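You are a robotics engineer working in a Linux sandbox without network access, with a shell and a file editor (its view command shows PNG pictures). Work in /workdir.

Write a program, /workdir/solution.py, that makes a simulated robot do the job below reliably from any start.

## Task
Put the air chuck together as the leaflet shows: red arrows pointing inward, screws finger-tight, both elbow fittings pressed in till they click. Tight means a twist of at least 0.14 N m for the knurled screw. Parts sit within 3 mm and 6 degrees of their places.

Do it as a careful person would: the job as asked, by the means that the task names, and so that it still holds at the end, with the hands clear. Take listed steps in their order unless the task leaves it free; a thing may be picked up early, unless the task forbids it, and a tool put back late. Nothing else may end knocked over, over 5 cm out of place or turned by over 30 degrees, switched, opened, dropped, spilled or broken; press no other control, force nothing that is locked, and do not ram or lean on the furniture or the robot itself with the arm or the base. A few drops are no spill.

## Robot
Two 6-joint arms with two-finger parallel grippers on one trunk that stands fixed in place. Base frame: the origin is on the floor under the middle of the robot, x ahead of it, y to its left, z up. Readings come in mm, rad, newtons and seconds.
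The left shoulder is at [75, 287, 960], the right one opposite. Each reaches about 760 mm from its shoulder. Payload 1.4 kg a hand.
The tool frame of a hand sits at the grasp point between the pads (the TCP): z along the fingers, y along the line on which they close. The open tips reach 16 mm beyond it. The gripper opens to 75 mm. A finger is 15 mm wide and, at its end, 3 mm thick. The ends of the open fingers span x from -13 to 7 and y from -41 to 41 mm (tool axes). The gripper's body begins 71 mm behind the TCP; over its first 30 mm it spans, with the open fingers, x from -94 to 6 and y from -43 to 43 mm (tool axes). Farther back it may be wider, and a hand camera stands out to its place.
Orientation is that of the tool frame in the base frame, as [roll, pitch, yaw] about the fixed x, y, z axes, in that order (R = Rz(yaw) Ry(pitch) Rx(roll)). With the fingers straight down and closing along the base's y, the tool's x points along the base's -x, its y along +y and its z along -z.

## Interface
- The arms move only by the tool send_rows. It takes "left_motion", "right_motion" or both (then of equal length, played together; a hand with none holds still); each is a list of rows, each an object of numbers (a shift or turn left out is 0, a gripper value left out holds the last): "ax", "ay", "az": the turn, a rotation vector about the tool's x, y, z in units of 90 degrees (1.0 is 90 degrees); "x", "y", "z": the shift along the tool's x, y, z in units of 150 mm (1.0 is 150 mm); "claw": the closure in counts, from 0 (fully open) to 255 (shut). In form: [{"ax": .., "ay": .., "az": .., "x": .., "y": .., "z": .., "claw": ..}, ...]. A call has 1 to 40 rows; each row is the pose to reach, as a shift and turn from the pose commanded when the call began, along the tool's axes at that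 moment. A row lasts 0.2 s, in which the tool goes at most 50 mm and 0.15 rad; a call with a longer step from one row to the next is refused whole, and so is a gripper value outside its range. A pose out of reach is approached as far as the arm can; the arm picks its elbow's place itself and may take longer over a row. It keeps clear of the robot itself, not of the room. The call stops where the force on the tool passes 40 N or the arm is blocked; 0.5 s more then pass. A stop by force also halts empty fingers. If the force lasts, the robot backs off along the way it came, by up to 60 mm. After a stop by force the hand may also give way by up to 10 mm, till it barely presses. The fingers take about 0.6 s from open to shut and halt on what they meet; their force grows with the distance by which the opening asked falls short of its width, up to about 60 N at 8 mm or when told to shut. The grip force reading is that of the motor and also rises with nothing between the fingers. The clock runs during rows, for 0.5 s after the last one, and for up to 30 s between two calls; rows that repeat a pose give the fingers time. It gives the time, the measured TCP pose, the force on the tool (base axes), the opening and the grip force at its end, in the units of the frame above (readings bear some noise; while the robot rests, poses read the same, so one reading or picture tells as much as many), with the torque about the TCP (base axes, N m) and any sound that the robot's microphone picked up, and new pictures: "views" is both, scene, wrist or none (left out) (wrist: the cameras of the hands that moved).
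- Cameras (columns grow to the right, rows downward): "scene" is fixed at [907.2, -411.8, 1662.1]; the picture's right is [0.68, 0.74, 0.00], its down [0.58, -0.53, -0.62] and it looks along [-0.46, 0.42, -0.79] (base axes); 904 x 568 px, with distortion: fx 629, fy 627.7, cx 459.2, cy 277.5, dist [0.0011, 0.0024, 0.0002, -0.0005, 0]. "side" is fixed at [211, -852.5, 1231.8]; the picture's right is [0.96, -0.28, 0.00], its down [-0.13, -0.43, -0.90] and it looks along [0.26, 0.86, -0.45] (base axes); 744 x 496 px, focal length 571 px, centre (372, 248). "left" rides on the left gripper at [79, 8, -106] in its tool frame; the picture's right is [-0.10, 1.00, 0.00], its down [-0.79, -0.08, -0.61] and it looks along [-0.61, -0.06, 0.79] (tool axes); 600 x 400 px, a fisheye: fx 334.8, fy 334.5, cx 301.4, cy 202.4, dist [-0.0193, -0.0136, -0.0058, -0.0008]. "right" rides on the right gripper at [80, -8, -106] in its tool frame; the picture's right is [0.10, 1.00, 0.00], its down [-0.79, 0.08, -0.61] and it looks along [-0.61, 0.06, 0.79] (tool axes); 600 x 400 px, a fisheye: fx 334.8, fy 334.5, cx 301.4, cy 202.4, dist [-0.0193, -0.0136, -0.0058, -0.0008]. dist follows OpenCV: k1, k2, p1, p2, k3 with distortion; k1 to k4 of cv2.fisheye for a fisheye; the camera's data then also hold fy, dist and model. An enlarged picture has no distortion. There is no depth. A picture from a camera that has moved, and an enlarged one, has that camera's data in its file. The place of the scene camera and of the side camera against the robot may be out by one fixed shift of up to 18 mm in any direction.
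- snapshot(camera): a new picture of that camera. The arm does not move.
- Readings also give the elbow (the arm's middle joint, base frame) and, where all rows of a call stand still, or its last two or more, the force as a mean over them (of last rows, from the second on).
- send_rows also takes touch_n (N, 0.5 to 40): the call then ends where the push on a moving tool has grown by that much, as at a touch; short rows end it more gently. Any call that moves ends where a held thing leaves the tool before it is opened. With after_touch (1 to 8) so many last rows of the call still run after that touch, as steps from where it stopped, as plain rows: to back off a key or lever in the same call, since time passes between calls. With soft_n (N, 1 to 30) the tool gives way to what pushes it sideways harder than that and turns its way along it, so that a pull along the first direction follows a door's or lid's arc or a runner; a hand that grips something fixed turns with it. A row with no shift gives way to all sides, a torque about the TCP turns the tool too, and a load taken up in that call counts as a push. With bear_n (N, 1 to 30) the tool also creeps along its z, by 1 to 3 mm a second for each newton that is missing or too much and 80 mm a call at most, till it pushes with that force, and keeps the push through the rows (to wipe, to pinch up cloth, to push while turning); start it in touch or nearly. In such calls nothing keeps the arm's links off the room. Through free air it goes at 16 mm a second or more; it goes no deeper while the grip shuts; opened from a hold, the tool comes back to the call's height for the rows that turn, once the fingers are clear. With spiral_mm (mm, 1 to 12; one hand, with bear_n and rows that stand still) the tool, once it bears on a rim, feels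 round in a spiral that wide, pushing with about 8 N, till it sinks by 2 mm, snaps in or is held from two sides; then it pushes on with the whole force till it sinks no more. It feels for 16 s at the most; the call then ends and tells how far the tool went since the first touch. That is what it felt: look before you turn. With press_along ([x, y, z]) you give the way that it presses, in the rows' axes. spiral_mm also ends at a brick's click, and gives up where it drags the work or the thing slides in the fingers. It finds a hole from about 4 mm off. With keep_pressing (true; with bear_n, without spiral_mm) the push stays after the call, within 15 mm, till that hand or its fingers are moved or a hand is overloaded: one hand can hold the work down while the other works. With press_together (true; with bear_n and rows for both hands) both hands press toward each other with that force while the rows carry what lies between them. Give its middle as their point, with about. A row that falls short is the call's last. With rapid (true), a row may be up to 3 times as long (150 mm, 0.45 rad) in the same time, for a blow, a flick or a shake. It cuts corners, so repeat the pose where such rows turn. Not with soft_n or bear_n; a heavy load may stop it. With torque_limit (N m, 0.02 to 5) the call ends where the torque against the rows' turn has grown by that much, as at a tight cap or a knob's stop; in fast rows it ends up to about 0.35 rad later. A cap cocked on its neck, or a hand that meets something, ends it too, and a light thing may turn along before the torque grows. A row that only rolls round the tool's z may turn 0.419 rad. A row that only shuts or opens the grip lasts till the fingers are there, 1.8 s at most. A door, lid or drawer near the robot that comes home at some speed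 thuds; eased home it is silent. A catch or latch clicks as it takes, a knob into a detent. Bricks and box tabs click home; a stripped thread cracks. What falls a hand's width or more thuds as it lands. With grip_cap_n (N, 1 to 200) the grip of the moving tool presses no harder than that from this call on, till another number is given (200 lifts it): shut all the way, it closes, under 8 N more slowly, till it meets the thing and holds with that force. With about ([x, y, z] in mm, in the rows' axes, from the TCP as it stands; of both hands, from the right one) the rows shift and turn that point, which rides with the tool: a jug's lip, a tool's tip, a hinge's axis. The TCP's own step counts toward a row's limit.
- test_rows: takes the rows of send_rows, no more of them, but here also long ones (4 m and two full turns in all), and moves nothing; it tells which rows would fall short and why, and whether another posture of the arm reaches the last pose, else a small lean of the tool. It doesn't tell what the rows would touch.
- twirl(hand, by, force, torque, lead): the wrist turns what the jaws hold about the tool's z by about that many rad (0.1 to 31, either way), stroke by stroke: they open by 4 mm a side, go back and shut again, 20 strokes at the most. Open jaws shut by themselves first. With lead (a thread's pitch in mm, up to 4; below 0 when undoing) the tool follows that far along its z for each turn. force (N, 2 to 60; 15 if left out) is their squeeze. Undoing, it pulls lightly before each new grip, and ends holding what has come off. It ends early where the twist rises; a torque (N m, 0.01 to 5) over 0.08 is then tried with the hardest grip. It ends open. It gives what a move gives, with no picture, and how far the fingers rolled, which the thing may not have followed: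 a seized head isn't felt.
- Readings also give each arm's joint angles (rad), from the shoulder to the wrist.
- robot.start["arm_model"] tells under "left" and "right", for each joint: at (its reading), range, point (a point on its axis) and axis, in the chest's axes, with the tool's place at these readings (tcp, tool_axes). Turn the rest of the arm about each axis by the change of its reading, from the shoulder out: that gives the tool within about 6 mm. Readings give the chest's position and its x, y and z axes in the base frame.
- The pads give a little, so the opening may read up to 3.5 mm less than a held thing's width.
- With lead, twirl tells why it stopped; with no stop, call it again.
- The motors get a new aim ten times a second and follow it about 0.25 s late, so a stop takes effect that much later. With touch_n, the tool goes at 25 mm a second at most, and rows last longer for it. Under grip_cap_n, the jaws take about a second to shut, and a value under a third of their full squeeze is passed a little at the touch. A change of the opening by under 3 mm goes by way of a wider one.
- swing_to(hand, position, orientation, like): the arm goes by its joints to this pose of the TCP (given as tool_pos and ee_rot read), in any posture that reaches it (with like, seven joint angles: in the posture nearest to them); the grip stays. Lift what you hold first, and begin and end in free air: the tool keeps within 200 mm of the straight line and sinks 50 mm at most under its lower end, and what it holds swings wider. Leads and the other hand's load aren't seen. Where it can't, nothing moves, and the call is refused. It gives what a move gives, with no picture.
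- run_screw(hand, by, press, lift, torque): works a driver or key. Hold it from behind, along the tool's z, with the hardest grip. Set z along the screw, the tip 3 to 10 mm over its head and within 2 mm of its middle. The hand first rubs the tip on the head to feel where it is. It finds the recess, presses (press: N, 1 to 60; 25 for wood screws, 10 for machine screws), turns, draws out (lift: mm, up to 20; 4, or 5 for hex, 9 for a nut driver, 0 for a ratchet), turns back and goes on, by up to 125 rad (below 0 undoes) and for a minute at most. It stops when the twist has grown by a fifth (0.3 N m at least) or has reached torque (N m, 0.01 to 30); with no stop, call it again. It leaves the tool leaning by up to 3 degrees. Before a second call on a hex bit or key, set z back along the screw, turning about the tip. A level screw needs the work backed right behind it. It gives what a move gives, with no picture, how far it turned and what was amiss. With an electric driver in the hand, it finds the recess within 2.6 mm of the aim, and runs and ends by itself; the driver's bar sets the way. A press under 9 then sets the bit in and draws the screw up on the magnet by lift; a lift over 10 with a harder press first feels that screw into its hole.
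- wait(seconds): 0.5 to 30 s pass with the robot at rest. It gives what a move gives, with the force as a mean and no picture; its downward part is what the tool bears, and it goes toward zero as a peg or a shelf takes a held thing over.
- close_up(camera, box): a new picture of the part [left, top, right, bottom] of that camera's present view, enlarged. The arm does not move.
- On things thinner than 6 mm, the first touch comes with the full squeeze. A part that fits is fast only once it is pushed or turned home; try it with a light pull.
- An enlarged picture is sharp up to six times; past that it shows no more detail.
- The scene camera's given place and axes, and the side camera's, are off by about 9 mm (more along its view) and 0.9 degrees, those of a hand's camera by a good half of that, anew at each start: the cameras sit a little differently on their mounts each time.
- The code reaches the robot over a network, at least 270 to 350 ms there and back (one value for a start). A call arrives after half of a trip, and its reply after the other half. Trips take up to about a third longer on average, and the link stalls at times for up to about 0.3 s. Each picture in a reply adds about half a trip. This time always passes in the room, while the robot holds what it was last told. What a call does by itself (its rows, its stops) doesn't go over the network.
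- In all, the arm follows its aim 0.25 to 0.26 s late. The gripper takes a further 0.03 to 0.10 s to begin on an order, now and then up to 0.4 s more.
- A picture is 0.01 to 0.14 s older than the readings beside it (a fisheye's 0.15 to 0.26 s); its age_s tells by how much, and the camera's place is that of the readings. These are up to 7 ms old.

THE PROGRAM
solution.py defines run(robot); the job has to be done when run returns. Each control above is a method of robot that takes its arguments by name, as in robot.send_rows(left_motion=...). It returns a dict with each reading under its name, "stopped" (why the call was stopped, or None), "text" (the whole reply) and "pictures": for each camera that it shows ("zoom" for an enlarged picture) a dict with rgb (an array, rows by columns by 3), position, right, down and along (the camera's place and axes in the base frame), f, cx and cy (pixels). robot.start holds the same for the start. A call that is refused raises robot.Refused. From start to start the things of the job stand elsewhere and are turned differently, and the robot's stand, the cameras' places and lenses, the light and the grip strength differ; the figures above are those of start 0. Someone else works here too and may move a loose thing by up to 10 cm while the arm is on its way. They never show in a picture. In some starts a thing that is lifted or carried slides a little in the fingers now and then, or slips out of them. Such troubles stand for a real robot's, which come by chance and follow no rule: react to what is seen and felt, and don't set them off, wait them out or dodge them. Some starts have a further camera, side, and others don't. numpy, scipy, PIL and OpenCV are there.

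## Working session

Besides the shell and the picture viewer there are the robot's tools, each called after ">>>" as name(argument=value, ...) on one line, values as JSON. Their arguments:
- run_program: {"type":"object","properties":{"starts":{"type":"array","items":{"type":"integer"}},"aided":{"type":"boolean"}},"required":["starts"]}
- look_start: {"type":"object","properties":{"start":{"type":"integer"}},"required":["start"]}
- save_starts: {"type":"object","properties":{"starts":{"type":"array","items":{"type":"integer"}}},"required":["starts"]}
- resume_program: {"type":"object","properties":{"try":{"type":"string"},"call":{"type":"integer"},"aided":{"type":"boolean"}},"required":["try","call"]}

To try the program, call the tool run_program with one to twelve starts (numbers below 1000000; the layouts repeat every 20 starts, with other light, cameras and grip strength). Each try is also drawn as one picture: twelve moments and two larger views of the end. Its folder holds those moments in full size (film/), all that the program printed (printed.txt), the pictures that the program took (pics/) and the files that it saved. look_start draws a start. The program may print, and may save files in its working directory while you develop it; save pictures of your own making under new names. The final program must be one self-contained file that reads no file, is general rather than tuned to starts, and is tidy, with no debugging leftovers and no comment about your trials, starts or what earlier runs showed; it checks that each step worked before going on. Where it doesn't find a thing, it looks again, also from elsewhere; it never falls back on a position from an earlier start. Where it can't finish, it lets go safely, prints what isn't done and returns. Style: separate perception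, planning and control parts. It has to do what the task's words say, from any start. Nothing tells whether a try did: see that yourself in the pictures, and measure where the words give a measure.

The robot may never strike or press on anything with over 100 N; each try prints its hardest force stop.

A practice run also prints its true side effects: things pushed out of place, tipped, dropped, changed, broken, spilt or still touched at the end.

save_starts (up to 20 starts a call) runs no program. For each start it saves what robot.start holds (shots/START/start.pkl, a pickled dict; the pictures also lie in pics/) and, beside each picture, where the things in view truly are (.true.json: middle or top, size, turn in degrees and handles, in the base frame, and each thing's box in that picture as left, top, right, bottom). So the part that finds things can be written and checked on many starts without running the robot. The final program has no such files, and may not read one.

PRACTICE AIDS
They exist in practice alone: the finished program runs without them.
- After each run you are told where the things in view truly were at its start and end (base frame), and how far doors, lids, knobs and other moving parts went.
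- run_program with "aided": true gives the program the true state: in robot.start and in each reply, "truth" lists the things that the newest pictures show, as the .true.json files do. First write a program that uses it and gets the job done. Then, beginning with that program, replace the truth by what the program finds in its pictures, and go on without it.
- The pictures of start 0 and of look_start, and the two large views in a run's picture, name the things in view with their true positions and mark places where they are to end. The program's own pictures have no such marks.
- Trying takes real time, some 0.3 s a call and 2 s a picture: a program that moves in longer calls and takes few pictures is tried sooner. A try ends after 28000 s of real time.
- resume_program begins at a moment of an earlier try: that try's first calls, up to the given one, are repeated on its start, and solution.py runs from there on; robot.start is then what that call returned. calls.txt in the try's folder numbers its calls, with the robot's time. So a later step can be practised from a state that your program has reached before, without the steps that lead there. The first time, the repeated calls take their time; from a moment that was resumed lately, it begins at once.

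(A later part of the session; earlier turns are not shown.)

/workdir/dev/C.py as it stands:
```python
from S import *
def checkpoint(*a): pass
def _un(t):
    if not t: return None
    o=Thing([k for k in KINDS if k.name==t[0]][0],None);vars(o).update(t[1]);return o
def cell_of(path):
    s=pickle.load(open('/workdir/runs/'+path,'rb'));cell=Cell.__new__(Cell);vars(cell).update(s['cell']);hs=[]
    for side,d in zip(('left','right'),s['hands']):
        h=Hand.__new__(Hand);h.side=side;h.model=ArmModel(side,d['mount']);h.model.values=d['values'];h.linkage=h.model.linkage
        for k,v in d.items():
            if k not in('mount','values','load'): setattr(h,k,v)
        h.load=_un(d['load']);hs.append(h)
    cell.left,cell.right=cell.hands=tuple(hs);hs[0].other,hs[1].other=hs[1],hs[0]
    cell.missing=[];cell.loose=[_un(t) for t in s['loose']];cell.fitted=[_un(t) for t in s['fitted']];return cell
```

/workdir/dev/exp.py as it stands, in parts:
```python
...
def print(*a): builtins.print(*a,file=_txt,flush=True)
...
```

```bash
cd /workdir; for s in 183 184 186 189 196; do echo "#### $s"; awk '/=== SEAT slide/{f=1} /=== SEAT ring/{f=0} f' runs/030_start$s/log.txt | grep -E "SEAT|PLAN|landed|swayed|bedded|snug|unwedged|INSPECT|FAIL|set down|gripped" | sed -E 's/ +/ /g; s/\[ /[/g; s/^\[([0-9]+) [0-9]+\]/\1/; s/ spare.*//; s/(landed|swayed|bedded|snug) (\[[^]]*\]).*/\1 \2/' | cut -c1-100 | paste -sd'|' | sed 's/|\([0-9]* ===\)/\n\1/g; s/|\([0-9]* PLAN\)/\n   \1/g'; done
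```

```text
#### 183
174 === SEAT slide [0. 41.3 -12.7] 
   174 PLAN slide left True tilt 40 hd -94 -3 [0. 2.5 6.3] 52|180 gripped 50.8|191 landed [0.98 -0.21 0.15]|192 swayed [0.91 0.14 -0.69]|193 swayed [1.41 0.24 -5.3 ]|194 bedded [1.3 -0.65 -0.13]|195 snug [0.76 -0.87 -0.19]|201 INSPECT slide 2 share 0.99 276 [-0.64 -0.35 -0.1 -0.18 -0.7 0.23]
201 === SEAT slide [0. -41.3 -12.7] 
   201 PLAN slide left False tilt 0 hd -86 -135 [0. 2.5 6.3] 52|210 gripped 50.8|215 set down [1.63 -1.39 1.86 0.14 -0.22 -0.18]
   219 PLAN slide right True tilt 36 hd 45 -3 [0. -2.5 6.3] 52|226 gripped 50.9|239 landed [-0.35 -0.54 0.61]|240 swayed [-0.13 -0.05 -5.51]|241 bedded [-1.1 -0.01 0.06]|242 snug [0.1 0.72 0.03]|248 INSPECT slide 2 share 0.95 273 [-1.88 -0.18 -0.11 0.45 -0.78 0.98]|248 FAILURE the slide is not in its place 
   249 PLAN slide right True tilt 44 hd 88 87 [-12. 0. 6.] 16|264 FAILURE the fingers do not get to the slide 
   265 PLAN slide right True tilt 44 hd 87 87 [-12. 0. 6.] 16|270 gripped 14.9|285 landed [-0.87 -0.34 4.9 ]|286 swayed [0.39 -1.83 0.31]|287 swayed [3.01 0.36 -3.16]|288 bedded [1.23 0.19 -0. ]|289 snug [1.58 0.9 0.95]|295 INSPECT slide 2 share 0.98 270 [0.67 0.28 -0.05 0.43 -0.75 0.09]
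328 === SEAT slide [0. 41.3 -12.7] again|331 INSPECT slide 2 share 0.99 269 [-0.63 -0.27 -0.02 -0.07 -0.95 0.63]
331 === SEAT slide [0. -41.3 -12.7] again|334 INSPECT slide 2 share 0.96 287 [0.68 0.42 -0.17 0.56 -0.65 0.13]
334 === SEAT cover [0. 0. 0.] 
   334 PLAN cover right True tilt 32 hd 2 -13 [-8.25 -46.78 4.5 ] 55|340 gripped 53.7|354 landed [-0.69 0.93 0.28]|355 swayed [-0.03 0.03 -7.22]|356 bedded [0.88 -0.76 0.92]|362 INSPECT cover 2 share 0.87 1381 [0.42 0.09 -0.1 -0.04 0.09 -0.02]
362 === SEAT screw [42.43 42.43 -7. ] 
   362 PLAN screw right True tilt 44 hd -25 27 [0. 0. 22.] 20|371 gripped 18.0|383 landed [-1.06 -0.34 -1.51]|384 swayed [-1.68 -0.36 -11.28]|385 bedded [-1.88 -0.45 -1.96]|391 INSPECT screw 2 share 0.85 178 [0.13 0.23 5.86 0.45 -0.24 -0.09]
518 === SEAT screw [42.43 -42.43 -7. ] 
   518 PLAN screw right True tilt 36 hd -0 17 [0. 0. 22.] 20|525 gripped 18.0|539 landed [-1.24 1.44 -0.98]|540 swayed [-1.86 -1.17 -9.86]|541 bedded [-1.08 0.56 -2.09]|547 INSPECT screw 2 share 0.86 178 [-0.1 0.16 5.93 -0.02 1.04 -0.15]
654 === SEAT screw [-42.43 42.43 -7. ] 
   654 PLAN screw right True tilt 32 hd -0 22 [0. 0. 22.] 20|666 gripped 18.5|676 landed [0.18 0.32 1.79]|677 swayed [-1.33 -1.41 -8.14]|678 bedded [0.16 -0.49 -1.31]|684 INSPECT screw 2 share 0.88 177 [0.39 0.4 5.91 0.54 -0.39 -0.12]
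773 === SEAT screw [-42.43 -42.43 -7. ] 
   773 PLAN screw right True tilt 20 hd -0 7 [0. 0. 22.] 20|780 gripped 18.1|797 landed [-0.77 -1.12 -2.03]|798 swayed [-0.81 -0.34 -9.11]|799 bedded [-0.18 -0.9 -1.2 ]|805 INSPECT screw 2 share 0.82 175 [-0.01 0.42 6.07 0.49 0.57 0.04]
882 === SEAT block [42. 0. 5.] 
   882 PLAN block right True tilt 44 hd 9 -3 [0. 0. 11.] 12|888 gripped 11.1|902 landed [-0.24 0.83 -0.04]|903 swayed [-0.12 -1.62 -5.57]|904 bedded [0.05 -0.2 -0.45]|910 INSPECT block 2 share 0.86 211 [0.38 0.06 0.01 -0.03 -0.73 -0.03]
910 === SEAT block [0. 42. 5.] 
   910 PLAN block right True tilt 40 hd 94 -3 [0. 0. 11.] 24|915 gripped 22.9|928 landed [-0.38 1.03 -2.46]|929 swayed [-0.77 0.47 -4.85]|930 bedded [-0.64 0.62 -0.04]|936 INSPECT block 2 share 0.92 190 [-0.08 -0.49 0.06 -1.53 0.56 -0.3 ]
936 === SEAT block [0. -42. 5.] 
   936 PLAN block right True tilt 32 hd -81 -3 [0. 0. 11.] 24|942 gripped 23.2|955 landed [1.6 -0.19 0.89]|956 swayed [0.76 0.29 -5.15]|957 bedded [-1.54 0.19 0.45]|963 INSPECT block 2 share 0.87 175 [0.29 0.45 -0.17 -0.66 -0.47 -0.45]
963 === SEAT block [-42. 0. 5.] 
   963 PLAN block right True tilt 28 hd 1 -3 [0. 0. 11.] 12|969 gripped 10.8|979 landed [0.5 0.24 -0.46]|980 swayed [0.31 -1.23 -5.06]|981 bedded [0.26 -0.52 -0.19]|987 INSPECT block 2 share 0.89 218 [0.13 -0.12 -0.32 -0.23 0.37 0.05]
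987 === SEAT elbow [-106. 25. -30.] 
   987 PLAN elbow right True tilt 20 hd 6 -3 [0. 0. 9.] 14|993 gripped 12.6|1006 landed [0.2 -0.69 -0.91]|1007 swayed [0.6 -0.32 -3.64]|1008 bedded [0.57 -0.18 0.44]|1016 INSPECT elbow 2 share 0.78 298 [0.3 0.27 0.29 -0.74 0.34 0.22]
1016 === SEAT elbow [-106. -25. -30.] 
   1016 PLAN elbow right True tilt 16 hd 5 -3 [0. 0. 9.] 14|1025 gripped 12.4|1034 landed [-0.47 0.52 -0.13]|1035 swayed [0.06 -0.14 -2.33]|1036 bedded [0.03 -0.23 0.41]|1044 INSPECT elbow 2 share 0.88 294 [0.14 0.13 0.41 -0.76 1.01 0.62]
1044 === SEAT block [42. 0. 5.] again|1048 INSPECT block 2 share 0.84 197 [0.37 0.29 0.04 1.43 -0.91 -0.4 ]
1048 === SEAT block [0. 42. 5.] again|1051 INSPECT block 2 share 0.90 204 [0.29 -0.43 -0.07 -0.98 -0.31 -0.38]
1051 === SEAT block [0. -42. 5.] again|1055 INSPECT block 2 share 0.88 201 [0.1 -0.02 0.18 -0.76 -0.14 0.1 ]
1055 === SEAT block [-42. 0. 5.] again|1058 INSPECT block 2 share 0.96 212 [0.25 -0.25 0.17 -0.43 -0.63 0.03]
#### 184
187 === SEAT slide [0. 41.3 -12.7] 
   187 PLAN slide left True tilt 32 hd -101 0 [0. 2.5 6.3] 52|193 gripped 50.7|205 landed [-0.6 0.21 0.12]|206 swayed [0.5 -0.08 -5. ]|207 bedded [-0.22 -0.35 0.2 ]|208 snug [-0.1 -0.74 -0.25]|209 snug [1.03 -0.51 -0.26]|215 INSPECT slide 2 share 0.97 275 [-0.1 -0.03 -0.14 -0.48 -0.99 -0.16]
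215 === SEAT slide [0. -41.3 -12.7] 
   215 PLAN slide left True tilt 40 hd 87 0 [0. -2.5 6.3] 52|221 gripped 50.8|233 landed [0.01 -0.03 -4.5 ]|234 swayed [-0.26 1.09 -5.88]|235 bedded [0.2 0.73 0.25]|236 snug [1.18 -0.01 0.58]|242 INSPECT slide 2 share 1.01 234 [-2.51 0.19 -0.17 0.97 -0.73 1.06]|242 FAILURE the slide is not in its place 
   242 PLAN slide right True tilt 44 hd 91 90 [-12. 0. 6.] 16|252 gripped 15.1|270 landed [1.17 3.43 5.73]|271 swayed [-0.06 1.54 0.55]|272 swayed [0.9 1.57 0.31]|273 swayed [-3.74 1.09 0.77]|286 landed [0.08 1.28 2.9 ]|287 swayed [1.34 -0.75 -6.69]|288 bedded [0.97 0.14 1.23]|289 snug [0.45 0.64 1.08]|295 INSPECT slide 2 share 0.96 271 [0.58 0.15 -0.02 0.04 -0.71 -0.05]
324 === SEAT slide [0. 41.3 -12.7] again|327 INSPECT slide 2 share 0.96 268 [-0.13 0.11 -0.02 -0.38 -0.97 -0.04]
327 === SEAT slide [0. -41.3 -12.7] again|330 INSPECT slide 2 share 0.96 262 [0.56 0.16 -0.04 -0.24 -0.55 -0.05]
330 === SEAT cover [0. 0. 0.] 
   330 PLAN cover right True tilt 28 hd 6 0 [0. -47.5 4.5] 55|336 gripped 53.1|356 landed [-0.78 0.41 -5.54]|357 swayed [-1.37 0.06 -8.53]|358 bedded [-0.88 0.68 -0.7 ]|364 INSPECT cover 2 share 0.74 1449 [-0.07 -0.01 -0.28 -0.1 0.24 -0.23]
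364 === SEAT screw [42.43 42.43 -7. ] 
   364 PLAN screw right True tilt 44 hd -0 30 [0. 0. 22.] 20|372 gripped 18.7|386 landed [-0.47 -0.57 1.93]|387 swayed [-0.82 0.43 -11.3 ]|388 bedded [-0.47 1.56 -1.16]|394 INSPECT screw 2 share 0.85 180 [-0.29 -0.15 5.94 -0.12 0.57 0.05]
521 === SEAT screw [42.43 -42.43 -7. ] 
   521 PLAN screw right True tilt 36 hd -0 20 [0. 0. 22.] 20|528 gripped 18.4|539 landed [0.14 1.45 -1.45]|540 swayed [-1.29 -0.14 -9.64]|541 bedded [-0.72 -0.89 -1.94]|547 INSPECT screw 2 share 0.86 178 [-0.8 -0. 5.95 -0.16 0.91 -0.15]
659 === SEAT screw [-42.43 42.43 -7. ] 
   659 PLAN screw right True tilt 32 hd -0 25 [0. 0. 22.] 20|668 gripped 18.3|682 landed [-1.12 -0.1 0.53]|683 swayed [-1.2 -0.1 -5.46]|684 bedded [-0.56 0.29 -1.31]|690 INSPECT screw 2 share 0.85 176 [0.21 0.4 5.71 0.67 -0.92 0.03]
780 === SEAT screw [-42.43 -42.43 -7. ] 
   785 PLAN screw right True tilt 24 hd -0 0 [0. 0. 22.] 20|791 gripped 18.4|809 landed [0.94 1.64 3.15]|810 swayed [-0.65 -0.02 -7.12]|811 bedded [-0.46 1.45 -0.53]|817 INSPECT screw 2 share 0.84 173 [-0.32 0.31 5.74 0.85 0.33 0.18]
904 === SEAT block [42. 0. 5.] 
   904 PLAN block right True tilt 44 hd 0 0 [0. 0. 11.] 12|913 gripped 10.9|925 landed [-0.01 -0.38 0.77]|926 swayed [0.3 -0.77 -4.59]|927 bedded [1.1 -0.46 0.1 ]|933 INSPECT block 2 share 0.83 211 [0.29 -0.49 0.22 -2.08 -0.28 0.16]
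933 === SEAT block [0. 42. 5.] 
   933 PLAN block right True tilt 40 hd 85 0 [0. 0. 11.] 24|938 gripped 23.0|951 landed [-1.68 2.16 3.74]|952 swayed [-1.18 -0.24 -4.17]|953 bedded [-0.52 0.42 0.34]|959 INSPECT block 2 share 0.88 189 [-0.32 -0.76 -0. -1.76 0.19 -0.29]
959 === SEAT block [0. -42. 5.] 
   959 PLAN block right True tilt 32 hd -87 0 [0. 0. 11.] 24|965 gripped 22.9|977 landed [-0.01 -1.11 -0.21]|978 swayed [0.44 0.4 -5.17]|979 bedded [-0.18 0.63 -0.37]|985 INSPECT block 2 share 0.83 190 [0.44 0.75 -0.03 2.09 -0.49 -0.39]
985 === SEAT block [-42. 0. 5.] 
   985 PLAN block right True tilt 28 hd -3 0 [0. 0. 11.] 12|994 gripped 10.6|1009 landed [0.15 0.27 2.14]|1010 swayed [0.63 -1.01 -5.13]|1011 bedded [0.89 0.49 -0.04]|1017 INSPECT block 2 share 0.93 212 [-0.11 -0.37 -0.08 -0.58 0.59 0.65]
1017 === SEAT elbow [-106. 25. -30.] 
   1017 PLAN elbow right True tilt 24 hd -1 0 [0. 0. 9.] 14|1023 gripped 12.5|1033 landed [-0.25 0.13 0.41]|1034 swayed [0.21 -0.43 -2.22]|1035 bedded [-0.13 -0.08 0.82]|1043 INSPECT elbow 2 share 0.79 297 [-0.38 -0.04 0.33 -0.19 -0.51 0.24]
1043 === SEAT elbow [-106. -25. -30.] 
   1043 PLAN elbow right True tilt 16 hd -0 0 [0. 0. 9.] 14|1049 gripped 12.6|1060 landed [0.15 0.25 -0.06]|1061 swayed [0.54 0.44 -2.26]|1062 bedded [0.01 0.56 0.96]|1072 INSPECT elbow 2 share 0.78 299 [-0.01 -0.15 0.16 -0.22 0.23 0.34]
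1072 === SEAT block [42. 0. 5.] again|1076 INSPECT block 2 share 0.69 196 [0.66 0.02 0.11 0.62 -1.7 0.29]
1076 === SEAT block [0. 42. 5.] again|1079 INSPECT block 2 share 0.83 206 [-0.12 -0.49 0.01 -1.01 -0.69 0.27]
1079 === SEAT block [0. -42. 5.] again|1083 INSPECT block 2 share 0.86 192 [-0.11 -0.54 -0.09 -2.53 0.93 0.31]
1083 === SEAT block [-42. 0. 5.] again|1086 INSPECT block 2 share 0.87 200 [0.12 -0.33 0.01 -0.34 -0.92 0.05]
#### 186
184 === SEAT slide [0. 41.3 -12.7] 
   184 PLAN slide left True tilt 36 hd -104 -0 [0. 2.5 6.3] 52|190 gripped 50.9|199 landed [0.06 0. 0.66]|200 swayed [0.58 -0.02 -0.33]|201 swayed [0.13 -0.06 -5.52]|202 bedded [-0.48 0.04 -3.27]|207 unwedged [-1.17 -0.57 -2.98]|208 snug [-0.75 -1.08 -3.58]|213 unwedged [-0.94 -0.64 -2.56]|214 snug [0.13 -1.06 -1.87]|220 INSPECT slide 2 share 0.96 274 [-3.77 0.03 -0.11 0.17 -0.67 -1.35]|220 FAILURE the slide is not in its place 
   221 PLAN slide left True tilt 48 hd -92 -90 [-12. 0. 6.] 16|227 gripped 14.9|233 FAILURE the left arm fell short |247 landed [0.59 0.48 -1.94]|248 swayed [2.2 0.25 -8.86]|249 bedded [0.34 0.2 0.2 ]|250 snug [0.01 -0.08 0.02]|256 INSPECT slide 2 share 0.96 270 [0.16 -0.11 -0.1 0. -0.79 -0.55]
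256 === SEAT slide [0. -41.3 -12.7] 
   256 PLAN slide left False tilt 0 hd 84 -0 [0. -2.5 6.3] 52|262 gripped 50.9|267 set down [0.6 3.76 1.43 0.65 -0.26 0.17]
   271 PLAN slide right True tilt 36 hd -0 -0 [0. -2.5 6.3] 52|278 gripped 50.9|289 landed [-1.21 -0.99 0.03]|290 swayed [0.4 -0.42 -0.64]|291 swayed [0.15 -0.54 -0.76]|292 swayed [2.25 2.56 -0.59]|306 landed [-0.98 1.25 2.86]|307 swayed [1.85 0.63 -4.27]|308 bedded [1.92 1.43 1.2 ]|309 snug [0.72 1.14 1.09]|315 INSPECT slide 2 share 0.96 275 [-0.15 0.15 -0.06 0.53 -0.78 0.53]
344 === SEAT slide [0. 41.3 -12.7] again|347 INSPECT slide 2 share 0.95 268 [0.12 0.13 -0.02 0.1 -1. -0.04]
347 === SEAT slide [0. -41.3 -12.7] again|350 INSPECT slide 2 share 0.97 273 [-0.19 0.33 -0.13 0.41 -0.71 0.85]
350 === SEAT cover [0. 0. 0.] 
   350 PLAN cover right True tilt 28 hd 10 -10 [-8.25 -46.78 4.5 ] 55|356 gripped 53.2|368 landed [0.53 2.48 0.59]|369 swayed [-0.67 -0.24 -9.01]|370 bedded [-0.53 0.83 -1.05]|376 INSPECT cover 2 share 0.78 1389 [0.19 0.16 -0.06 0.18 0.19 0.01]
376 === SEAT screw [42.43 42.43 -7. ] 
   376 PLAN screw right True tilt 44 hd -0 30 [0. 0. 22.] 20|386 gripped 18.9|398 landed [1.96 -1.8 2.57]|399 swayed [-1.18 -1. -12.08]|400 bedded [-1.23 -0.68 -2.53]|406 INSPECT screw 2 share 0.87 179 [-0.39 0. 5.94 -0.03 0.74 -0.06]
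521 === SEAT screw [42.43 -42.43 -7. ] 
   521 PLAN screw right True tilt 36 hd -0 20 [0. 0. 22.] 20|528 gripped 18.0|538 landed [0.47 -0.16 -1.92]|539 swayed [0.37 -1.37 -11.55]|540 bedded [0.43 -0.06 -1.74]|546 INSPECT screw 2 share 0.84 177 [-0.54 0.25 5.93 0.15 1.22 -0.08]
653 === SEAT screw [-42.43 42.43 -7. ] 
   653 PLAN screw right True tilt 32 hd -0 25 [0. 0. 22.] 20|659 gripped 18.6|672 landed [1.05 0.02 2.28]|673 swayed [-0.41 0.45 -9.18]|674 bedded [0.55 -0.36 -1.1 ]|680 INSPECT screw 2 share 0.86 176 [-0.41 0.3 5.85 0.02 0.94 0.13]
758 === SEAT screw [-42.43 -42.43 -7. ] 
   758 PLAN screw right True tilt 24 hd -0 5 [0. 0. 22.] 20|765 gripped 18.2|784 landed [1.71 -2.98 2.29]|785 swayed [-0.77 -0.59 -4.59]|786 bedded [0.15 0.04 -1.17]|792 INSPECT screw 2 share 0.81 172 [-0.56 0.47 5.98 0.24 1.06 0.05]
871 === SEAT block [42. 0. 5.] 
   871 PLAN block right True tilt 44 hd 6 -0 [0. 0. 11.] 12|877 gripped 10.7|888 landed [-0.54 1.4 2.32]|889 swayed [-1.31 1.02 -5.77]|890 bedded [-0.61 0.98 -0.89]|896 INSPECT block 2 share 0.83 199 [0.24 -0.29 0.02 -0.61 -0.45 0.76]
896 === SEAT block [0. 42. 5.] 
   896 PLAN block right True tilt 40 hd 89 -0 [0. 0. 11.] 24|901 gripped 23.0|913 landed [-0.32 3.61 3.26]|914 swayed [-1.07 3.72 -0.01]|915 swayed [0.53 5.76 0.56]|916 swayed [-0.56 4.9 -0.2 ]|929 landed [1.26 0.25 -0.08]|930 swayed [0.58 -1.51 -4.96]|931 bedded [0.36 -1.44 -0.26]|937 INSPECT block 2 share 0.89 172 [-0.38 -0.14 0.01 -1.33 0.22 0.14]
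937 === SEAT block [0. -42. 5.] 
   937 PLAN block right True tilt 32 hd 100 -0 [0. 0. 11.] 24|946 gripped 23.0|959 landed [0.31 -0.1 0.66]|960 swayed [0.79 -0.33 -5.4 ]|961 bedded [-0.07 0.01 -0.52]|967 INSPECT block 2 share 0.87 173 [0.35 0.31 0.03 2.08 -0.39 0.29]
967 === SEAT block [-42. 0. 5.] 
   967 PLAN block right True tilt 28 hd 2 -0 [0. 0. 11.] 12|973 gripped 10.9|984 landed [1.7 -0.07 -0.49]|985 swayed [1.52 0.37 -1.2 ]|986 swayed [1.93 0.46 -1.32]|987 swayed [4.26 0.26 -1.51]|999 landed [0.24 0.23 0.34]|1000 swayed [-0.25 -0.14 -5.29]|1001 bedded [0.75 -0.8 -0.3 ]|1007 INSPECT block 2 share 0.89 198 [-0.08 0.42 0. 0.55 0.52 0.33]
1007 === SEAT elbow [-106. 25. -30.] 
   1007 PLAN elbow right True tilt 24 hd 4 -0 [0. 0. 9.] 14|1013 gripped 12.5|1025 landed [-1.1 -0.84 -0.38]|1026 swayed [0.29 -0.54 -1.88]|1027 swayed [0.04 -0.22 -2.56]|1028 bedded [-0.04 -0.41 0.33]|1038 INSPECT elbow 2 share 0.82 301 [0.02 0.12 0.15 -1.22 0.02 0.24]
1038 === SEAT elbow [-106. -25. -30.] 
   1038 PLAN elbow right True tilt 16 hd 5 -0 [0. 0. 9.] 14|1044 gripped 12.7|1054 landed [0.64 0.2 1.22]|1055 swayed [-0.21 -0.14 -3.3 ]|1056 bedded [-0.71 0.43 0.98]|1066 INSPECT elbow 2 share 0.80 300 [-0.1 0.08 0.31 -0.18 -0.2 0.53]
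1066 === SEAT block [42. 0. 5.] again|1071 INSPECT block 2 share 0.85 202 [0.38 0.15 0.07 0.52 -0.87 0.63]
1071 === SEAT block [0. 42. 5.] again|1074 INSPECT block 2 share 0.88 199 [-0.13 -0.02 -0.02 -0.82 -0.49 -0.03]
1074 === SEAT block [0. -42. 5.] again|1078 INSPECT block 2 share 0.93 184 [0.36 -0.07 0.24 0.79 -0.37 -0.19]
1078 === SEAT block [-42. 0. 5.] again|1081 INSPECT block 2 share 0.91 197 [-0.19 0.3 0.17 0.16 -0.23 0.04]
#### 189
189 === SEAT slide [0. 41.3 -12.7] 
   189 PLAN slide left True tilt 32 hd -86 1 [0. 2.5 6.3] 52|198 gripped 51.1|209 landed [-1.32 -0.13 2.8 ]|210 swayed [-2.13 0.84 0.13]|211 swayed [0.17 0.56 -4.74]|212 bedded [1.33 -0.02 0.92]|213 snug [0.08 -0.36 1.17]|219 INSPECT slide 2 share 0.95 275 [0.14 -0.47 -0.17 0.98 -1.07 1.33]
219 === SEAT slide [0. -41.3 -12.7] 
   219 PLAN slide left False tilt 4 hd -78 -120 [0. 2.5 6.3] 52|228 gripped 50.9|233 set down [-0.54 -2.46 2.75 0.25 -0.12 -0.22]
   237 PLAN slide right True tilt 36 hd 60 1 [0. -2.5 6.3] 52|244 gripped 50.8|256 landed [1. 1.64 3.87]|257 swayed [0.94 -0.13 -4.33]|258 bedded [0.94 -0.24 0.4 ]|259 snug [0.82 0.46 0.18]|265 INSPECT slide 2 share 0.94 275 [-0.96 -0.08 -0.08 0.65 -0.92 0.46]
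297 === SEAT slide [0. 41.3 -12.7] again|299 INSPECT slide 2 share 0.93 279 [-1.73 -0.46 -0.02 -0.44 -0.42 1.23]|299 FAILURE the slide is not in its place 
   300 PLAN slide left True tilt 44 hd -88 -89 [-12. 0. 6.] 16|306 gripped 15.0|315 landed [1.87 -0.57 0.78]|316 swayed [2.22 -0. -10.15]|317 bedded [1.67 -0.45 -0.21]|318 snug [0.64 -0.91 0.14]|324 INSPECT slide 2 share 0.95 254 [0.4 0.47 -0.12 0.4 -0.78 -2.17]
324 === SEAT slide [0. -41.3 -12.7] again|326 INSPECT slide 2 share 0.99 290 [-0.96 -0.19 -0.12 0.4 -1.11 0.17]
#### 196
185 === SEAT slide [0. 41.3 -12.7] 
   185 PLAN slide left True tilt 36 hd -103 -3 [0. 2.5 6.3] 52|191 gripped 51.0|203 landed [0.58 -1.17 -0.36]|204 swayed [0.53 -1.91 -0.28]|205 swayed [1.01 -3.83 -0.43]|206 swayed [-0.54 -5.4 -0.39]|218 landed [-1.11 -0.16 -0.25]|219 swayed [-1.33 -1.34 -0.63]|220 swayed [-2.64 -4.66 -0.37]|221 swayed [0.7 -7.46 -0.66]|231 landed [0.02 -1.51 -0.28]|232 swayed [-0.09 -3.92 0.01]|233 swayed [-1.31 -5.62 -0.22]|234 swayed [-1.37 -8.01 -0.11]|244 landed [1.4 -1.65 2.12]|245 swayed [1.62 -1.66 -0.06]|246 swayed [-0.46 -2.71 -0.27]|247 swayed [-1.14 -5.34 -0.53]|249 FAILURE the slide does not go in |259 landed [0.37 -1.94 0.25]|260 swayed [0.7 -4.38 -0.45]|261 swayed [0.2 -5.21 -0.52]|262 swayed [-3.45 -6.84 -0.66]|276 landed [0.13 1.05 0.71]|277 swayed [-1.85 -0.05 -4.72]|278 bedded [-2.47 -0.09 -5.73]|282 unwedged [-2.82 0.08 -1.55]|283 snug [-2.5 -0.42 -3.24]|287 unwedged [-3.64 0.27 1.35]|288 snug [-2.37 0.09 0.86]|289 snug [-1.6 -0.05 0.56]|290 snug [-1.11 -0.22 0.01]|296 INSPECT slide 2 share 0.94 276 [-3.24 0.37 -0.12 -0.29 -0.81 -1.61]|296 FAILURE the slide is not in its place 
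   296 PLAN slide right True tilt 48 hd 85 87 [-12. 0. 6.] 16|305 FAILURE something is in the way beside the slide |306 FAILURE no grip takes the slide to its seat 
   311 PLAN slide right True tilt 48 hd 85 87 [-4. 0. 6.] 16|320 FAILURE something is in the way beside the slide |324 INSPECT slide 2 share 0.98 289 [-3.28 0.35 -0.05 -0.32 -0.51 -1.92]|324 FAILURE the slide is not in its place |324 FAILURE no grip takes the slide to its seat 
   329 PLAN slide right True tilt 48 hd 84 87 [-12. 0. 6.] 16|339 gripped 14.9|352 landed [-0.26 -2.71 0.63]|353 swayed [1.49 -0.78 -0.66]|354 swayed [4.53 -0.18 -0.06]|355 swayed [2.29 -0.02 -1.3 ]|363 landed [1.2 -1.03 0.12]|364 swayed [1.29 -0.8 -0.59]|365 swayed [3.25 -0.15 -0.83]|366 swayed [-0.8 0.16 -6.8 ]|367 bedded [-0.61 -0.37 -0.14]|368 snug [1.28 -0.12 0.42]|374 INSPECT slide 2 share 1.00 251 [0.36 -0.27 -0.08 -0.26 -0.54 1.06]
374 === SEAT slide [0. -41.3 -12.7] 
   374 PLAN slide left True tilt 44 hd 84 -3 [0. -2.5 6.3] 52|380 gripped 51.0|393 landed [0.5 0.8 0.06]|394 swayed [-0.58 3.94 0.21]|395 swayed [1.04 3.94 -0.39]|396 swayed [0.77 4.51 -0.58]|405 landed [0.12 0.57 1.56]|406 swayed [-0.83 3.82 -0.36]|407 swayed [-0.28 4.23 -0.24]|408 swayed [-0.07 4.09 -0.29]|421 landed [2.36 1.18 0.39]|422 swayed [3.02 2.82 -0.94]|423 swayed [3.67 4.48 -0.3 ]|424 swayed [0.59 7.34 -0.64]|436 landed [0.3 0.09 1.02]|437 swayed [-0.86 0.29 -6.42]|438 bedded [-0.24 -0.03 0.8 ]|439 snug [1.7 -0.33 0.79]|445 INSPECT slide 2 share 0.98 251 [0.04 -0.05 -0.08 0.5 -0.69 0.66]
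473 === SEAT slide [0. 41.3 -12.7] again|476 INSPECT slide 2 share 0.98 268 [0.26 -0.32 -0.08 0.25 -1.05 1.18]
476 === SEAT slide [0. -41.3 -12.7] again|479 INSPECT slide 2 share 0.95 300 [0.02 -0.18 0.01 0.71 -0.59 0.64]
479 === SEAT cover [0. 0. 0.] 
   479 PLAN cover right True tilt 32 hd -3 -23 [-16.25 -44.64 4.5 ] 55|488 gripped 53.9|504 landed [-0.11 -1.41 -1.85]|505 swayed [-0.48 -1.15 -7.43]|506 bedded [-0.17 -0.62 0.62]|512 INSPECT cover 2 share 0.82 1482 [-0.12 -0.06 0.03 0.13 0.1 0.04]
512 === SEAT screw [42.43 42.43 -7. ] 
   512 PLAN screw right True tilt 44 hd 0 27 [0. 0. 22.] 20|518 gripped 18.3|528 landed [0.07 2.01 -1.47]|529 swayed [-1.42 0.43 -9.37]|530 bedded [-0.72 0.66 -1.16]|536 INSPECT screw 2 share 0.81 179 [-0.61 -0.38 6.04 -0.74 1. -0.35]
682 === SEAT screw [42.43 -42.43 -7. ] 
   682 PLAN screw right True tilt 36 hd -0 12 [0. 0. 22.] 20|689 gripped 18.4|703 landed [0.85 -0.7 -0.11]|704 swayed [-0.78 -0.24 -11.83]|705 bedded [-0.98 -0.2 -2.26]|711 INSPECT screw 2 share 0.85 178 [-0.2 -0.3 5.94 0.14 0.94 0.11]
840 === SEAT screw [-42.43 42.43 -7. ] 
   840 PLAN screw right True tilt 28 hd 0 27 [0. 0. 22.] 20|846 gripped 18.4|863 landed [-0.19 -0.55 0.77]|864 swayed [-0.6 -0.1 -6.22]|865 bedded [0.19 -0.44 -1.07]|871 INSPECT screw 2 share 0.86 176 [-0.1 -0.2 6.04 -0.28 0.48 0.15]
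961 === SEAT screw [-42.43 -42.43 -7. ] 
   961 PLAN screw right True tilt 20 hd 0 2 [0. 0. 22.] 20|968 gripped 18.6|981 landed [-0.65 0.02 -0.33]|982 swayed [-1.43 -0.46 -8.81]|983 bedded [-1.2 0.25 -0.53]|989 INSPECT screw 2 share 0.81 174 [0.12 0.26 5.93 0.88 -0.23 -0.09]
1080 === SEAT block [42. 0. 5.] 
   1080 PLAN block right True tilt 44 hd -2 -3 [0. 0. 11.] 12|1089 gripped 10.7|1100 landed [-0.26 2.64 3.21]|1101 swayed [-0.17 0.13 -5.15]|1102 bedded [0.29 -0.36 -0.45]|1108 INSPECT block 2 share 0.80 198 [0.49 -0.58 0.02 -1.1 -0.8 0.22]
1108 === SEAT block [0. 42. 5.] 
   1108 PLAN block right True tilt 40 hd 82 -3 [0. 0. 11.] 24|1113 gripped 22.7|1127 landed [-0.65 1.06 2.22]|1128 swayed [-0.55 -0.45 -4.66]|1129 bedded [-0.98 0.27 0.42]|1135 INSPECT block 2 share 0.86 205 [-0.53 -1.01 0.08 -2.2 0.71 -0.79]
1135 === SEAT block [0. -42. 5.] 
   1135 PLAN block right True tilt 28 hd -92 -3 [0. 0. 11.] 24|1144 gripped 23.0|1154 landed [-0.91 1.26 0.04]|1155 swayed [0.83 1.58 -4.74]|1156 bedded [-0.86 1.22 0.57]|1162 INSPECT block 2 share 0.82 183 [0.07 0.17 -0.06 -0.22 -0.56 -0.81]
1162 === SEAT block [-42. 0. 5.] 
   1162 PLAN block right True tilt 28 hd -9 -3 [0. 0. 11.] 12|1171 gripped 10.9|1181 landed [-0.69 0.43 -1.07]|1182 swayed [-0.05 -0.2 -4.57]|1183 bedded [0.16 0.21 0.12]|1189 INSPECT block 2 share 0.84 218 [-0.31 -0.19 0.19 -0.09 1.44 -0.23]
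1189 === SEAT elbow [-106. 25. -30.] 
   1189 PLAN elbow right True tilt 20 hd -6 -3 [0. 0. 9.] 14|1195 gripped 12.2|1204 landed [-0.97 1.45 -0.59]|1205 swayed [-0.51 0.78 -3.09]|1206 bedded [-0.89 0.96 -0.38]|1214 INSPECT elbow 2 share 0.82 298 [0.28 -0.11 -0.03 -0.91 0.41 0.7 ]
1214 === SEAT elbow [-106. -25. -30.] 
   1214 PLAN elbow right True tilt 16 hd -5 -3 [0. 0. 9.] 14|1220 gripped 12.5|1230 landed [-0.33 0.11 0.98]|1231 swayed [-0.56 0.75 -1.14]|1232 swayed [-0.44 -0.28 -1.53]|1233 swayed [-0.87 0.83 -1.35]|1241 landed [0.42 0.02 1.33]|1242 swayed [-0.52 0.63 -2.72]|1243 bedded [-0.94 1.06 1.69]|1244 bedded [-0.52 0.34 1.15]|1254 INSPECT elbow 2 share 0.68 294 [0.1 -0. -0.05 0.19 1.01 0.33]
1254 === SEAT block [42. 0. 5.] again|1259 INSPECT block 2 share 0.86 211 [0.15 -0.29 0.12 -0.07 -0.45 0.1 ]
1259 === SEAT block [0. 42. 5.] again|1262 INSPECT block 2 share 0.79 204 [-0.16 -1.26 0.05 -2.97 -0.65 -0.17]
1262 === SEAT block [0. -42. 5.] again|1266 INSPECT block 2 share 0.82 194 [-0.29 0.16 -0.05 -0.12 0.3 -0.09]
1266 === SEAT block [-42. 0. 5.] again|1269 INSPECT block 2 share 0.91 210 [-0.13 -0.55 0.1 -1.05 -0.91 0.25]
```

```bash
cd /workdir; grep -E "shot .*(seek|inspect)" runs/030_start182/log.txt | sed -n 7,16p | awk '{print $(NF-1),$NF}' | paste -sd' '; cat dev/T; cat dev/k4.py
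```

```text
25 inspect 26 inspect 27 inspect 28 inspect 35 inspect 36 inspect 51 inspect 52 inspect 61 inspect 62 inspect
#!/usr/bin/env python
# T cols width run:n,n ...
import sys;sys.path.insert(0,'/workdir/dev')
from tile import tile
F=[]
for a in sys.argv[3:]:
    r,ns=a.split(':');F+=['/workdir/runs/%s/s%03d.jpg'%(r,int(n)) for n in ns.split(',')]
tile(F,'/workdir/dev/t.png',int(sys.argv[1]),int(sys.argv[2]))
from S import *
import S
from C import _un
def seeks(run,ns=None):
    E={e['n']:e for e in pickle.load(open(f'/workdir/runs/{run}/views.pkl','rb')) if e['tag']=='seek' and (not ns or e['n'] in ns)}
    for v in views(run,'seek',list(E)):
        e=E[v.n];s=e['state'];cell=Cell.__new__(Cell);cell.body=s['body'];cell.loose=[_un(t) for t in s['loose']];cell.fitted=[_un(t) for t in s['fitted']]
        yield v,cell,[k for k in KINDS if k.name==e['kind']][0],np.repeat(e['at'][:2],2)+np.array([-1,1,-1,1])*e['span']
if __name__=='__main__':
  for a in sys.argv[1:]:
    run,ns=a.split(':')
    for v,cell,kind,area in seeks(run,[int(n) for n in ns.split(',') if n]):
        t=time.time();fits=Finder(cell).candidates(v,kind,area)
        print(run[-3:],v.n,kind.name,'%.0fs'%(time.time()-t),*['| %.2f/%.2f %s %s'%(f.share,f.least,apply(f.T,kind.shape.middle).round(),f.T[:3,2]) for f in fits[:2]])
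```

```bash
cd /workdir; grep -E "shot .*(seek)" runs/030_start182/log.txt | head -5 | awk '{print $(NF-1),$NF}' | paste -sd' '; dev/T 3 420 030_start182:61,62,63,64,66,67
```

```text
63 seek 64 seek 66 seek 67 seek 74 seek
```

View /workdir/dev/t.png

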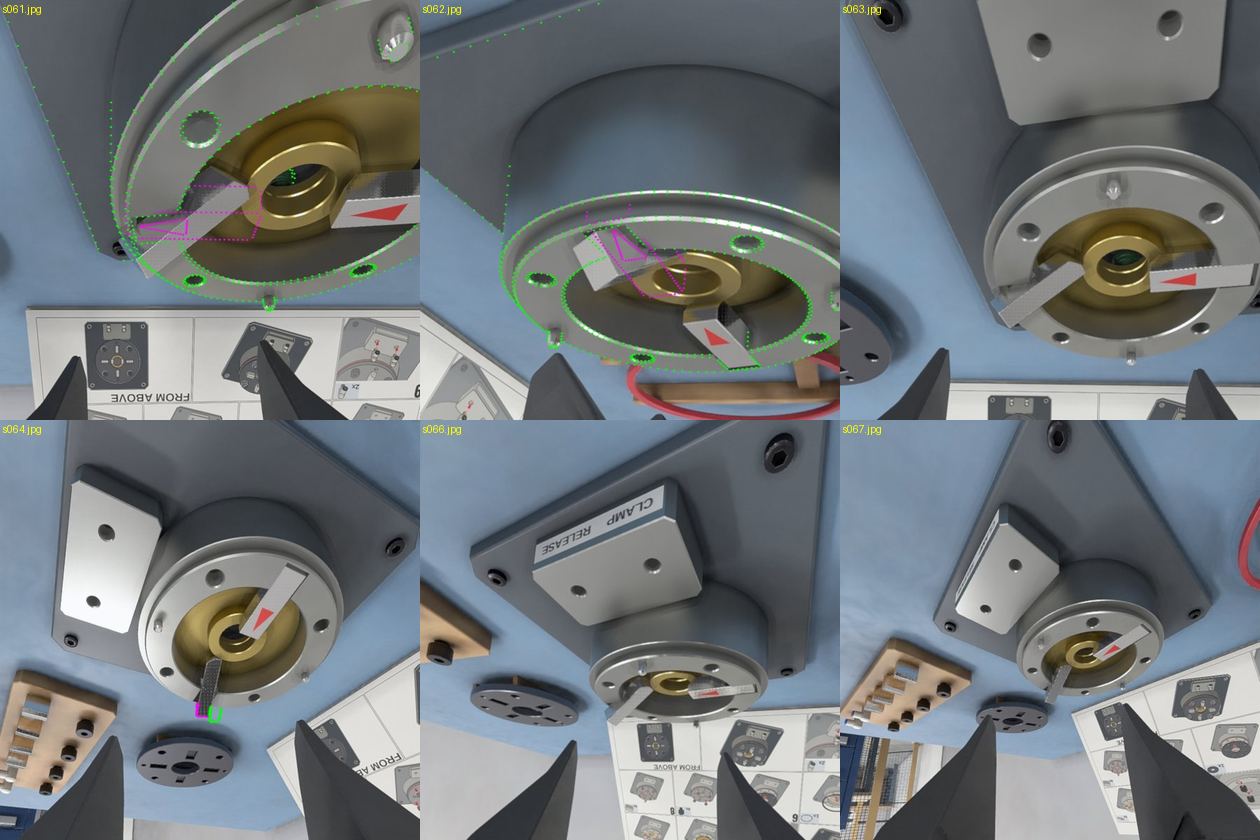

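```bash
cd /workdir; for s in 189 197; do W=140 N=26 dev/L 030_start$s "SEAT cover" "register|path gap|CHECKPOINT|trim off|measure|approach|ANCHOR"; echo; done; awk '/^\[(8[0-9]|9[0-9]|10[0-5]) /' runs/030_start199/log.txt | grep -E "PLAN|look spring|grasp|FAIL|gripped|SEAT" | cut -c1-140
```

```text
328 === SEAT cover [0. 0. 0.] 
328 PLAN cover right True tilt 32 hd 3 -9 [-8.25 -46.78 4.5 ] 55 spare 7.0 7.0 up [0. 0. 1.] [-0. -0. 1.]
331 look cover share 0.80 793 moved [1.38 -0.18 3.8 ] yaw 13.5
334 look cover share 0.82 544 moved [0.59 0.06 0.9 ] yaw 13.5
334 grasp off [1.92 1.73 1.55] [-0.14 0.4 -0.25]
337 look cover share 0.82 546 moved [-0.14 0.36 -0.41] yaw 13.5
337 grasp off [4.1 1.34 2.01] [0.29 0.71 -0.12]
337 FAILURE something is in the way beside the cover 
338 PLAN cover right True tilt 32 hd 54 41 [-30.53 36.39 4.5 ] 55 spare 7.0 7.0 up [0. 0. 1.] [0. -0. 1.]
340 look cover share 0.82 768 moved [0.3 1.24 0.26] yaw 13.6
343 look cover share 0.84 606 moved [0.39 0.57 0.36] yaw 13.7
343 grasp off [-0.41 -1.06 -0.29] [0.3 0.07 -0.13]
344 gripped 54.2
352 set down [1.87 0.08 0.63 0.02 -0.36 0.17]
356 PLAN cover right True tilt 32 hd -6 -19 [-16.25 -44.64 4.5 ] 55 spare 7.0 7.0 up [0. 0. 1.] [0. -0. 1.]
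358 look cover share 0.83 795 moved [-1.18 -2.09 0.38] yaw 13.3
361 look cover share 0.87 541 moved [-0.18 -0.21 -0.57] yaw 13.3
361 grasp off [-2.51 1.34 -0.44] [-0.09 -0.56 -0.09]
364 look cover share 0.86 546 moved [-0.05 0.76 -0.54] yaw 13.2
364 grasp off [-0.91 0.36 0.12] [-0.13 -0.35 0.21]
365 gripped 53.8
379 landed [-0.38 0.32 0.33] [-0.69 0.15 -0.1 ]
380 swayed [-0.38 -0.31 -5.87] [-0.88 0.39 -0.15]
381 bedded [-0.11 0.49 0.72] [-0.8 0.51 -0.1 ]
387 INSPECT cover 2 share 0.70 1500 [0.22 -0.23 0.1 0.53 0.14 -0.18]
387 === SEAT screw [42.43 42.43 -7. ] 

327 === SEAT cover [0. 0. 0.] 
327 PLAN cover right True tilt 28 hd -1 -21 [-16.25 -44.64 4.5 ] 55 spare 7.0 7.0 up [0. 0. 1.] [-0. 0. 1.]
329 look cover share 0.89 832 moved [0.74 3.32 2.37] yaw 19.5
332 look cover share 0.93 578 moved [-0.26 0.92 -0.04] yaw 19.5
332 grasp off [-2.09 -0.51 -0.16] [0.23 -0.38 -0.1 ]
335 look cover share 0.93 596 moved [0.55 0.99 -0.17] yaw 19.6
335 grasp off [4.04 -0.59 2.26] [-0.14 0.49 -0.04]
335 FAILURE something is in the way beside the cover 
336 PLAN cover right True tilt 28 hd 60 39 [-30.53 36.39 4.5 ] 55 spare 7.0 7.0 up [0. 0. 1.] [-0. -0. 1.]
338 look cover share 0.91 838 moved [0.18 -0.41 0.97] yaw 19.7
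341 look cover share 0.93 670 moved [-0.74 1.04 -0.07] yaw 19.8
341 grasp off [1.12 -0.66 0.37] [0.11 -0.09 -0.02]
342 gripped 54.1
351 set down [1.44 1.67 0.64 0.05 -0.45 0.43]
355 PLAN cover right True tilt 32 hd 10 -11 [-8.25 -46.78 4.5 ] 55 spare 7.0 7.0 up [0. 0. 1.] [-0. -0. 1.]
357 look cover share 0.89 801 moved [-0.19 -1.17 0.48] yaw 21.3
360 look cover share 0.93 549 moved [-0.16 2.32 0. ] yaw 21.5
360 grasp off [0.96 0.43 0.75] [-0.18 0.05 0.09]
361 gripped 53.3
375 landed [-0.56 1.74 2.54] [0.2 0.53 0.44]
376 swayed [0.12 2.54 -1.34] [0.24 0.17 0.64]
377 swayed [1.04 1.75 -1.66] [0.21 -0.13 1.05]
378 swayed [0.9 1.34 -1.87] [0.21 -0.29 1.46]
390 landed [1.13 0.31 -0.43] [0.02 0.39 -0.15]
391 swayed [-1.37 0.49 -8.22] [-0.05 0.77 -0.19]
392 bedded [-0.69 0.32 -0.27] [-0.13 0.85 -0.05]

[84 254] PLAN spring right True tilt 40 hd -0 82 [ 0.  0. 13.] 16 spare 7.0 2.7 up [0. 0. 1.] [ 0. -0.  1.]
[87 269]  look spring share 1.04 60 moved [0.52 2.28 1.23] yaw 0.0
[90 275]  look spring share 0.88 60 moved [ 2.43  0.94 -1.06] yaw 0.0
[90 275]  grasp off [-2.29 -0.21  0.84] [-0.04 -0.24  0.14]
[93 280]  look spring share 0.93 60 moved [ 1.85  0.01 -0.5 ] yaw 0.0
[93 280]  grasp off [ 3.24 -3.37  2.22] [ 0.71  0.57 -0.31]
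[93 280] FAILURE something is in the way beside the spring 
[94 285] PLAN spring right True tilt 40 hd 95 82 [ 0.  0. 13.] 16 spare 7.0 2.7 up [-0. -0.  1.] [ 0. -0.  1.]
[96 306]  look spring share 1.02 60 moved [-1.45 -1.34  0.91] yaw 95.0
[99 312]  look spring share 0.86 60 moved [ 1.12 -0.01 -0.11] yaw 95.0
[99 312]  grasp off [ 0.28 -0.76  1.02] [-0.04  0.07 -0.03]
[100 315]  gripped 14.6
```

```bash
cd /workdir; cat > dev/m5.py <<'EOF'
import re,glob,sys,numpy as np
np.set_printoptions(precision=1,suppress=True,linewidth=200)
rows=[]
for f in sorted(sum([glob.glob('/workdir/runs/%s_start*/log.txt'%p) for p in sys.argv[1:]],[])):
    kind=None;cur=None
    for l in open(f):
        m=re.search(r'=== SEAT (\w+) \[(.*?)\]',l)
        if m: kind=m[1];sy=np.sign(float(m[2].split()[1]))
        m=re.search(r'PLAN (\w+) (\w+) True tilt (-?\d+)',l)
        if m: side,tilt=m[2],int(m[3])
        m=re.search(r' (landed|swayed) \[(.*?)\]',l)
        if m and kind=='slide':
            v=np.array(m[2].split(),float);v=np.array([-v[1]*sy,v[0],v[2]])
            if m[1]=='landed': cur=[v];rows.append((f[-11:-8],side,tilt,sy,cur))
            else: cur.append(v)
ok=[r for r in rows if r[4][-1][2]<-2.2];bad=[r for r in rows if r[4][-1][2]>=-2.2]
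print(len(rows),'in at sway',np.bincount([len(r[4])-1 for r in ok]),'missed',len(bad))
for r in bad: print(*r[:4],'X',np.array([v[0] for v in r[4]]),'radial',np.array([v[1] for v in r[4]]))
EOF
python dev/m5.py 028 030
```

```text
81 in at sway [ 0 39 13  6] missed 23
153 left 32 1.0 X [1.6 2.5 2.3 7.4] radial [-0.4 -0.7 -1.  -0.2]
153 left 40 -1.0 X [1.2 4.2 5.  6.1] radial [ 1.5  3.1  5.4 -1.2]
154 right 48 -1.0 X [0.9 1.1 0.6 1.6] radial [-1.5 -0.4 -2.9 -2.6]
154 right 48 -1.0 X [1.9 1.4 2.  0.7] radial [-0.9 -1.2 -2.4  1.8]
155 right 44 -1.0 X [0.5 0.6 3.  2.2] radial [ 0.1 -1.3 -1.5 -0.3]
161 left 36 1.0 X [0.3 2.7 3.9 5. ] radial [-2.2  0.1 -1.3  0.1]
161 right 36 -1.0 X [1.2 0.5 1.6 5.5] radial [ 2.9  1.1  0.4 -1.5]
182 left 44 1.0 X [1.5 0.9 0.9 3.4] radial [ 1.4 -0.1 -0.6  1.9]
184 right 44 -1.0 X [3.4 1.5 1.6 1.1] radial [ 1.2 -0.1  0.9 -3.7]
186 right 36 -1.0 X [-1.  -0.4 -0.5  2.6] radial [-1.2  0.4  0.1  2.2]
187 right 36 -1.0 X [1.7 2.6 3.1 7.9] radial [ 0.3  0.1 -2.2  0.3]
188 right 36 -1.0 X [-0.6 -0.1 -0.3  1.1] radial [-0.4  0.7  0.7 -1.5]
196 left 36 1.0 X [1.2 1.9 3.8 5.4] radial [ 0.6  0.5  1.  -0.5]
196 left 36 1.0 X [0.2 1.3 4.7 7.5] radial [-1.1 -1.3 -2.6  0.7]
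196 left 36 1.0 X [1.5 3.9 5.6 8. ] radial [ 0.  -0.1 -1.3 -1.4]
196 left 36 1.0 X [1.6 1.7 2.7 5.3] radial [ 1.4  1.6 -0.5 -1.1]
196 left 36 1.0 X [1.9 4.4 5.2 6.8] radial [ 0.4  0.7  0.2 -3.5]
196 right 48 1.0 X [2.7 0.8 0.2 0. ] radial [-0.3  1.5  4.5  2.3]
196 left 44 -1.0 X [0.8 3.9 3.9 4.5] radial [ 0.5 -0.6  1.   0.8]
196 left 44 -1.0 X [0.6 3.8 4.2 4.1] radial [ 0.1 -0.8 -0.3 -0.1]
196 left 44 -1.0 X [1.2 2.8 4.5 7.3] radial [2.4 3.  3.7 0.6]
197 left 32 1.0 X [-0.4  0.1  1.1  6.1] radial [-1.4 -0.6 -1.7  0.3]
199 left 36 1.0 X [-0.2 -0.2  0.2  1.7] radial [ 0.6  0.7  0.9 -0.5]
```

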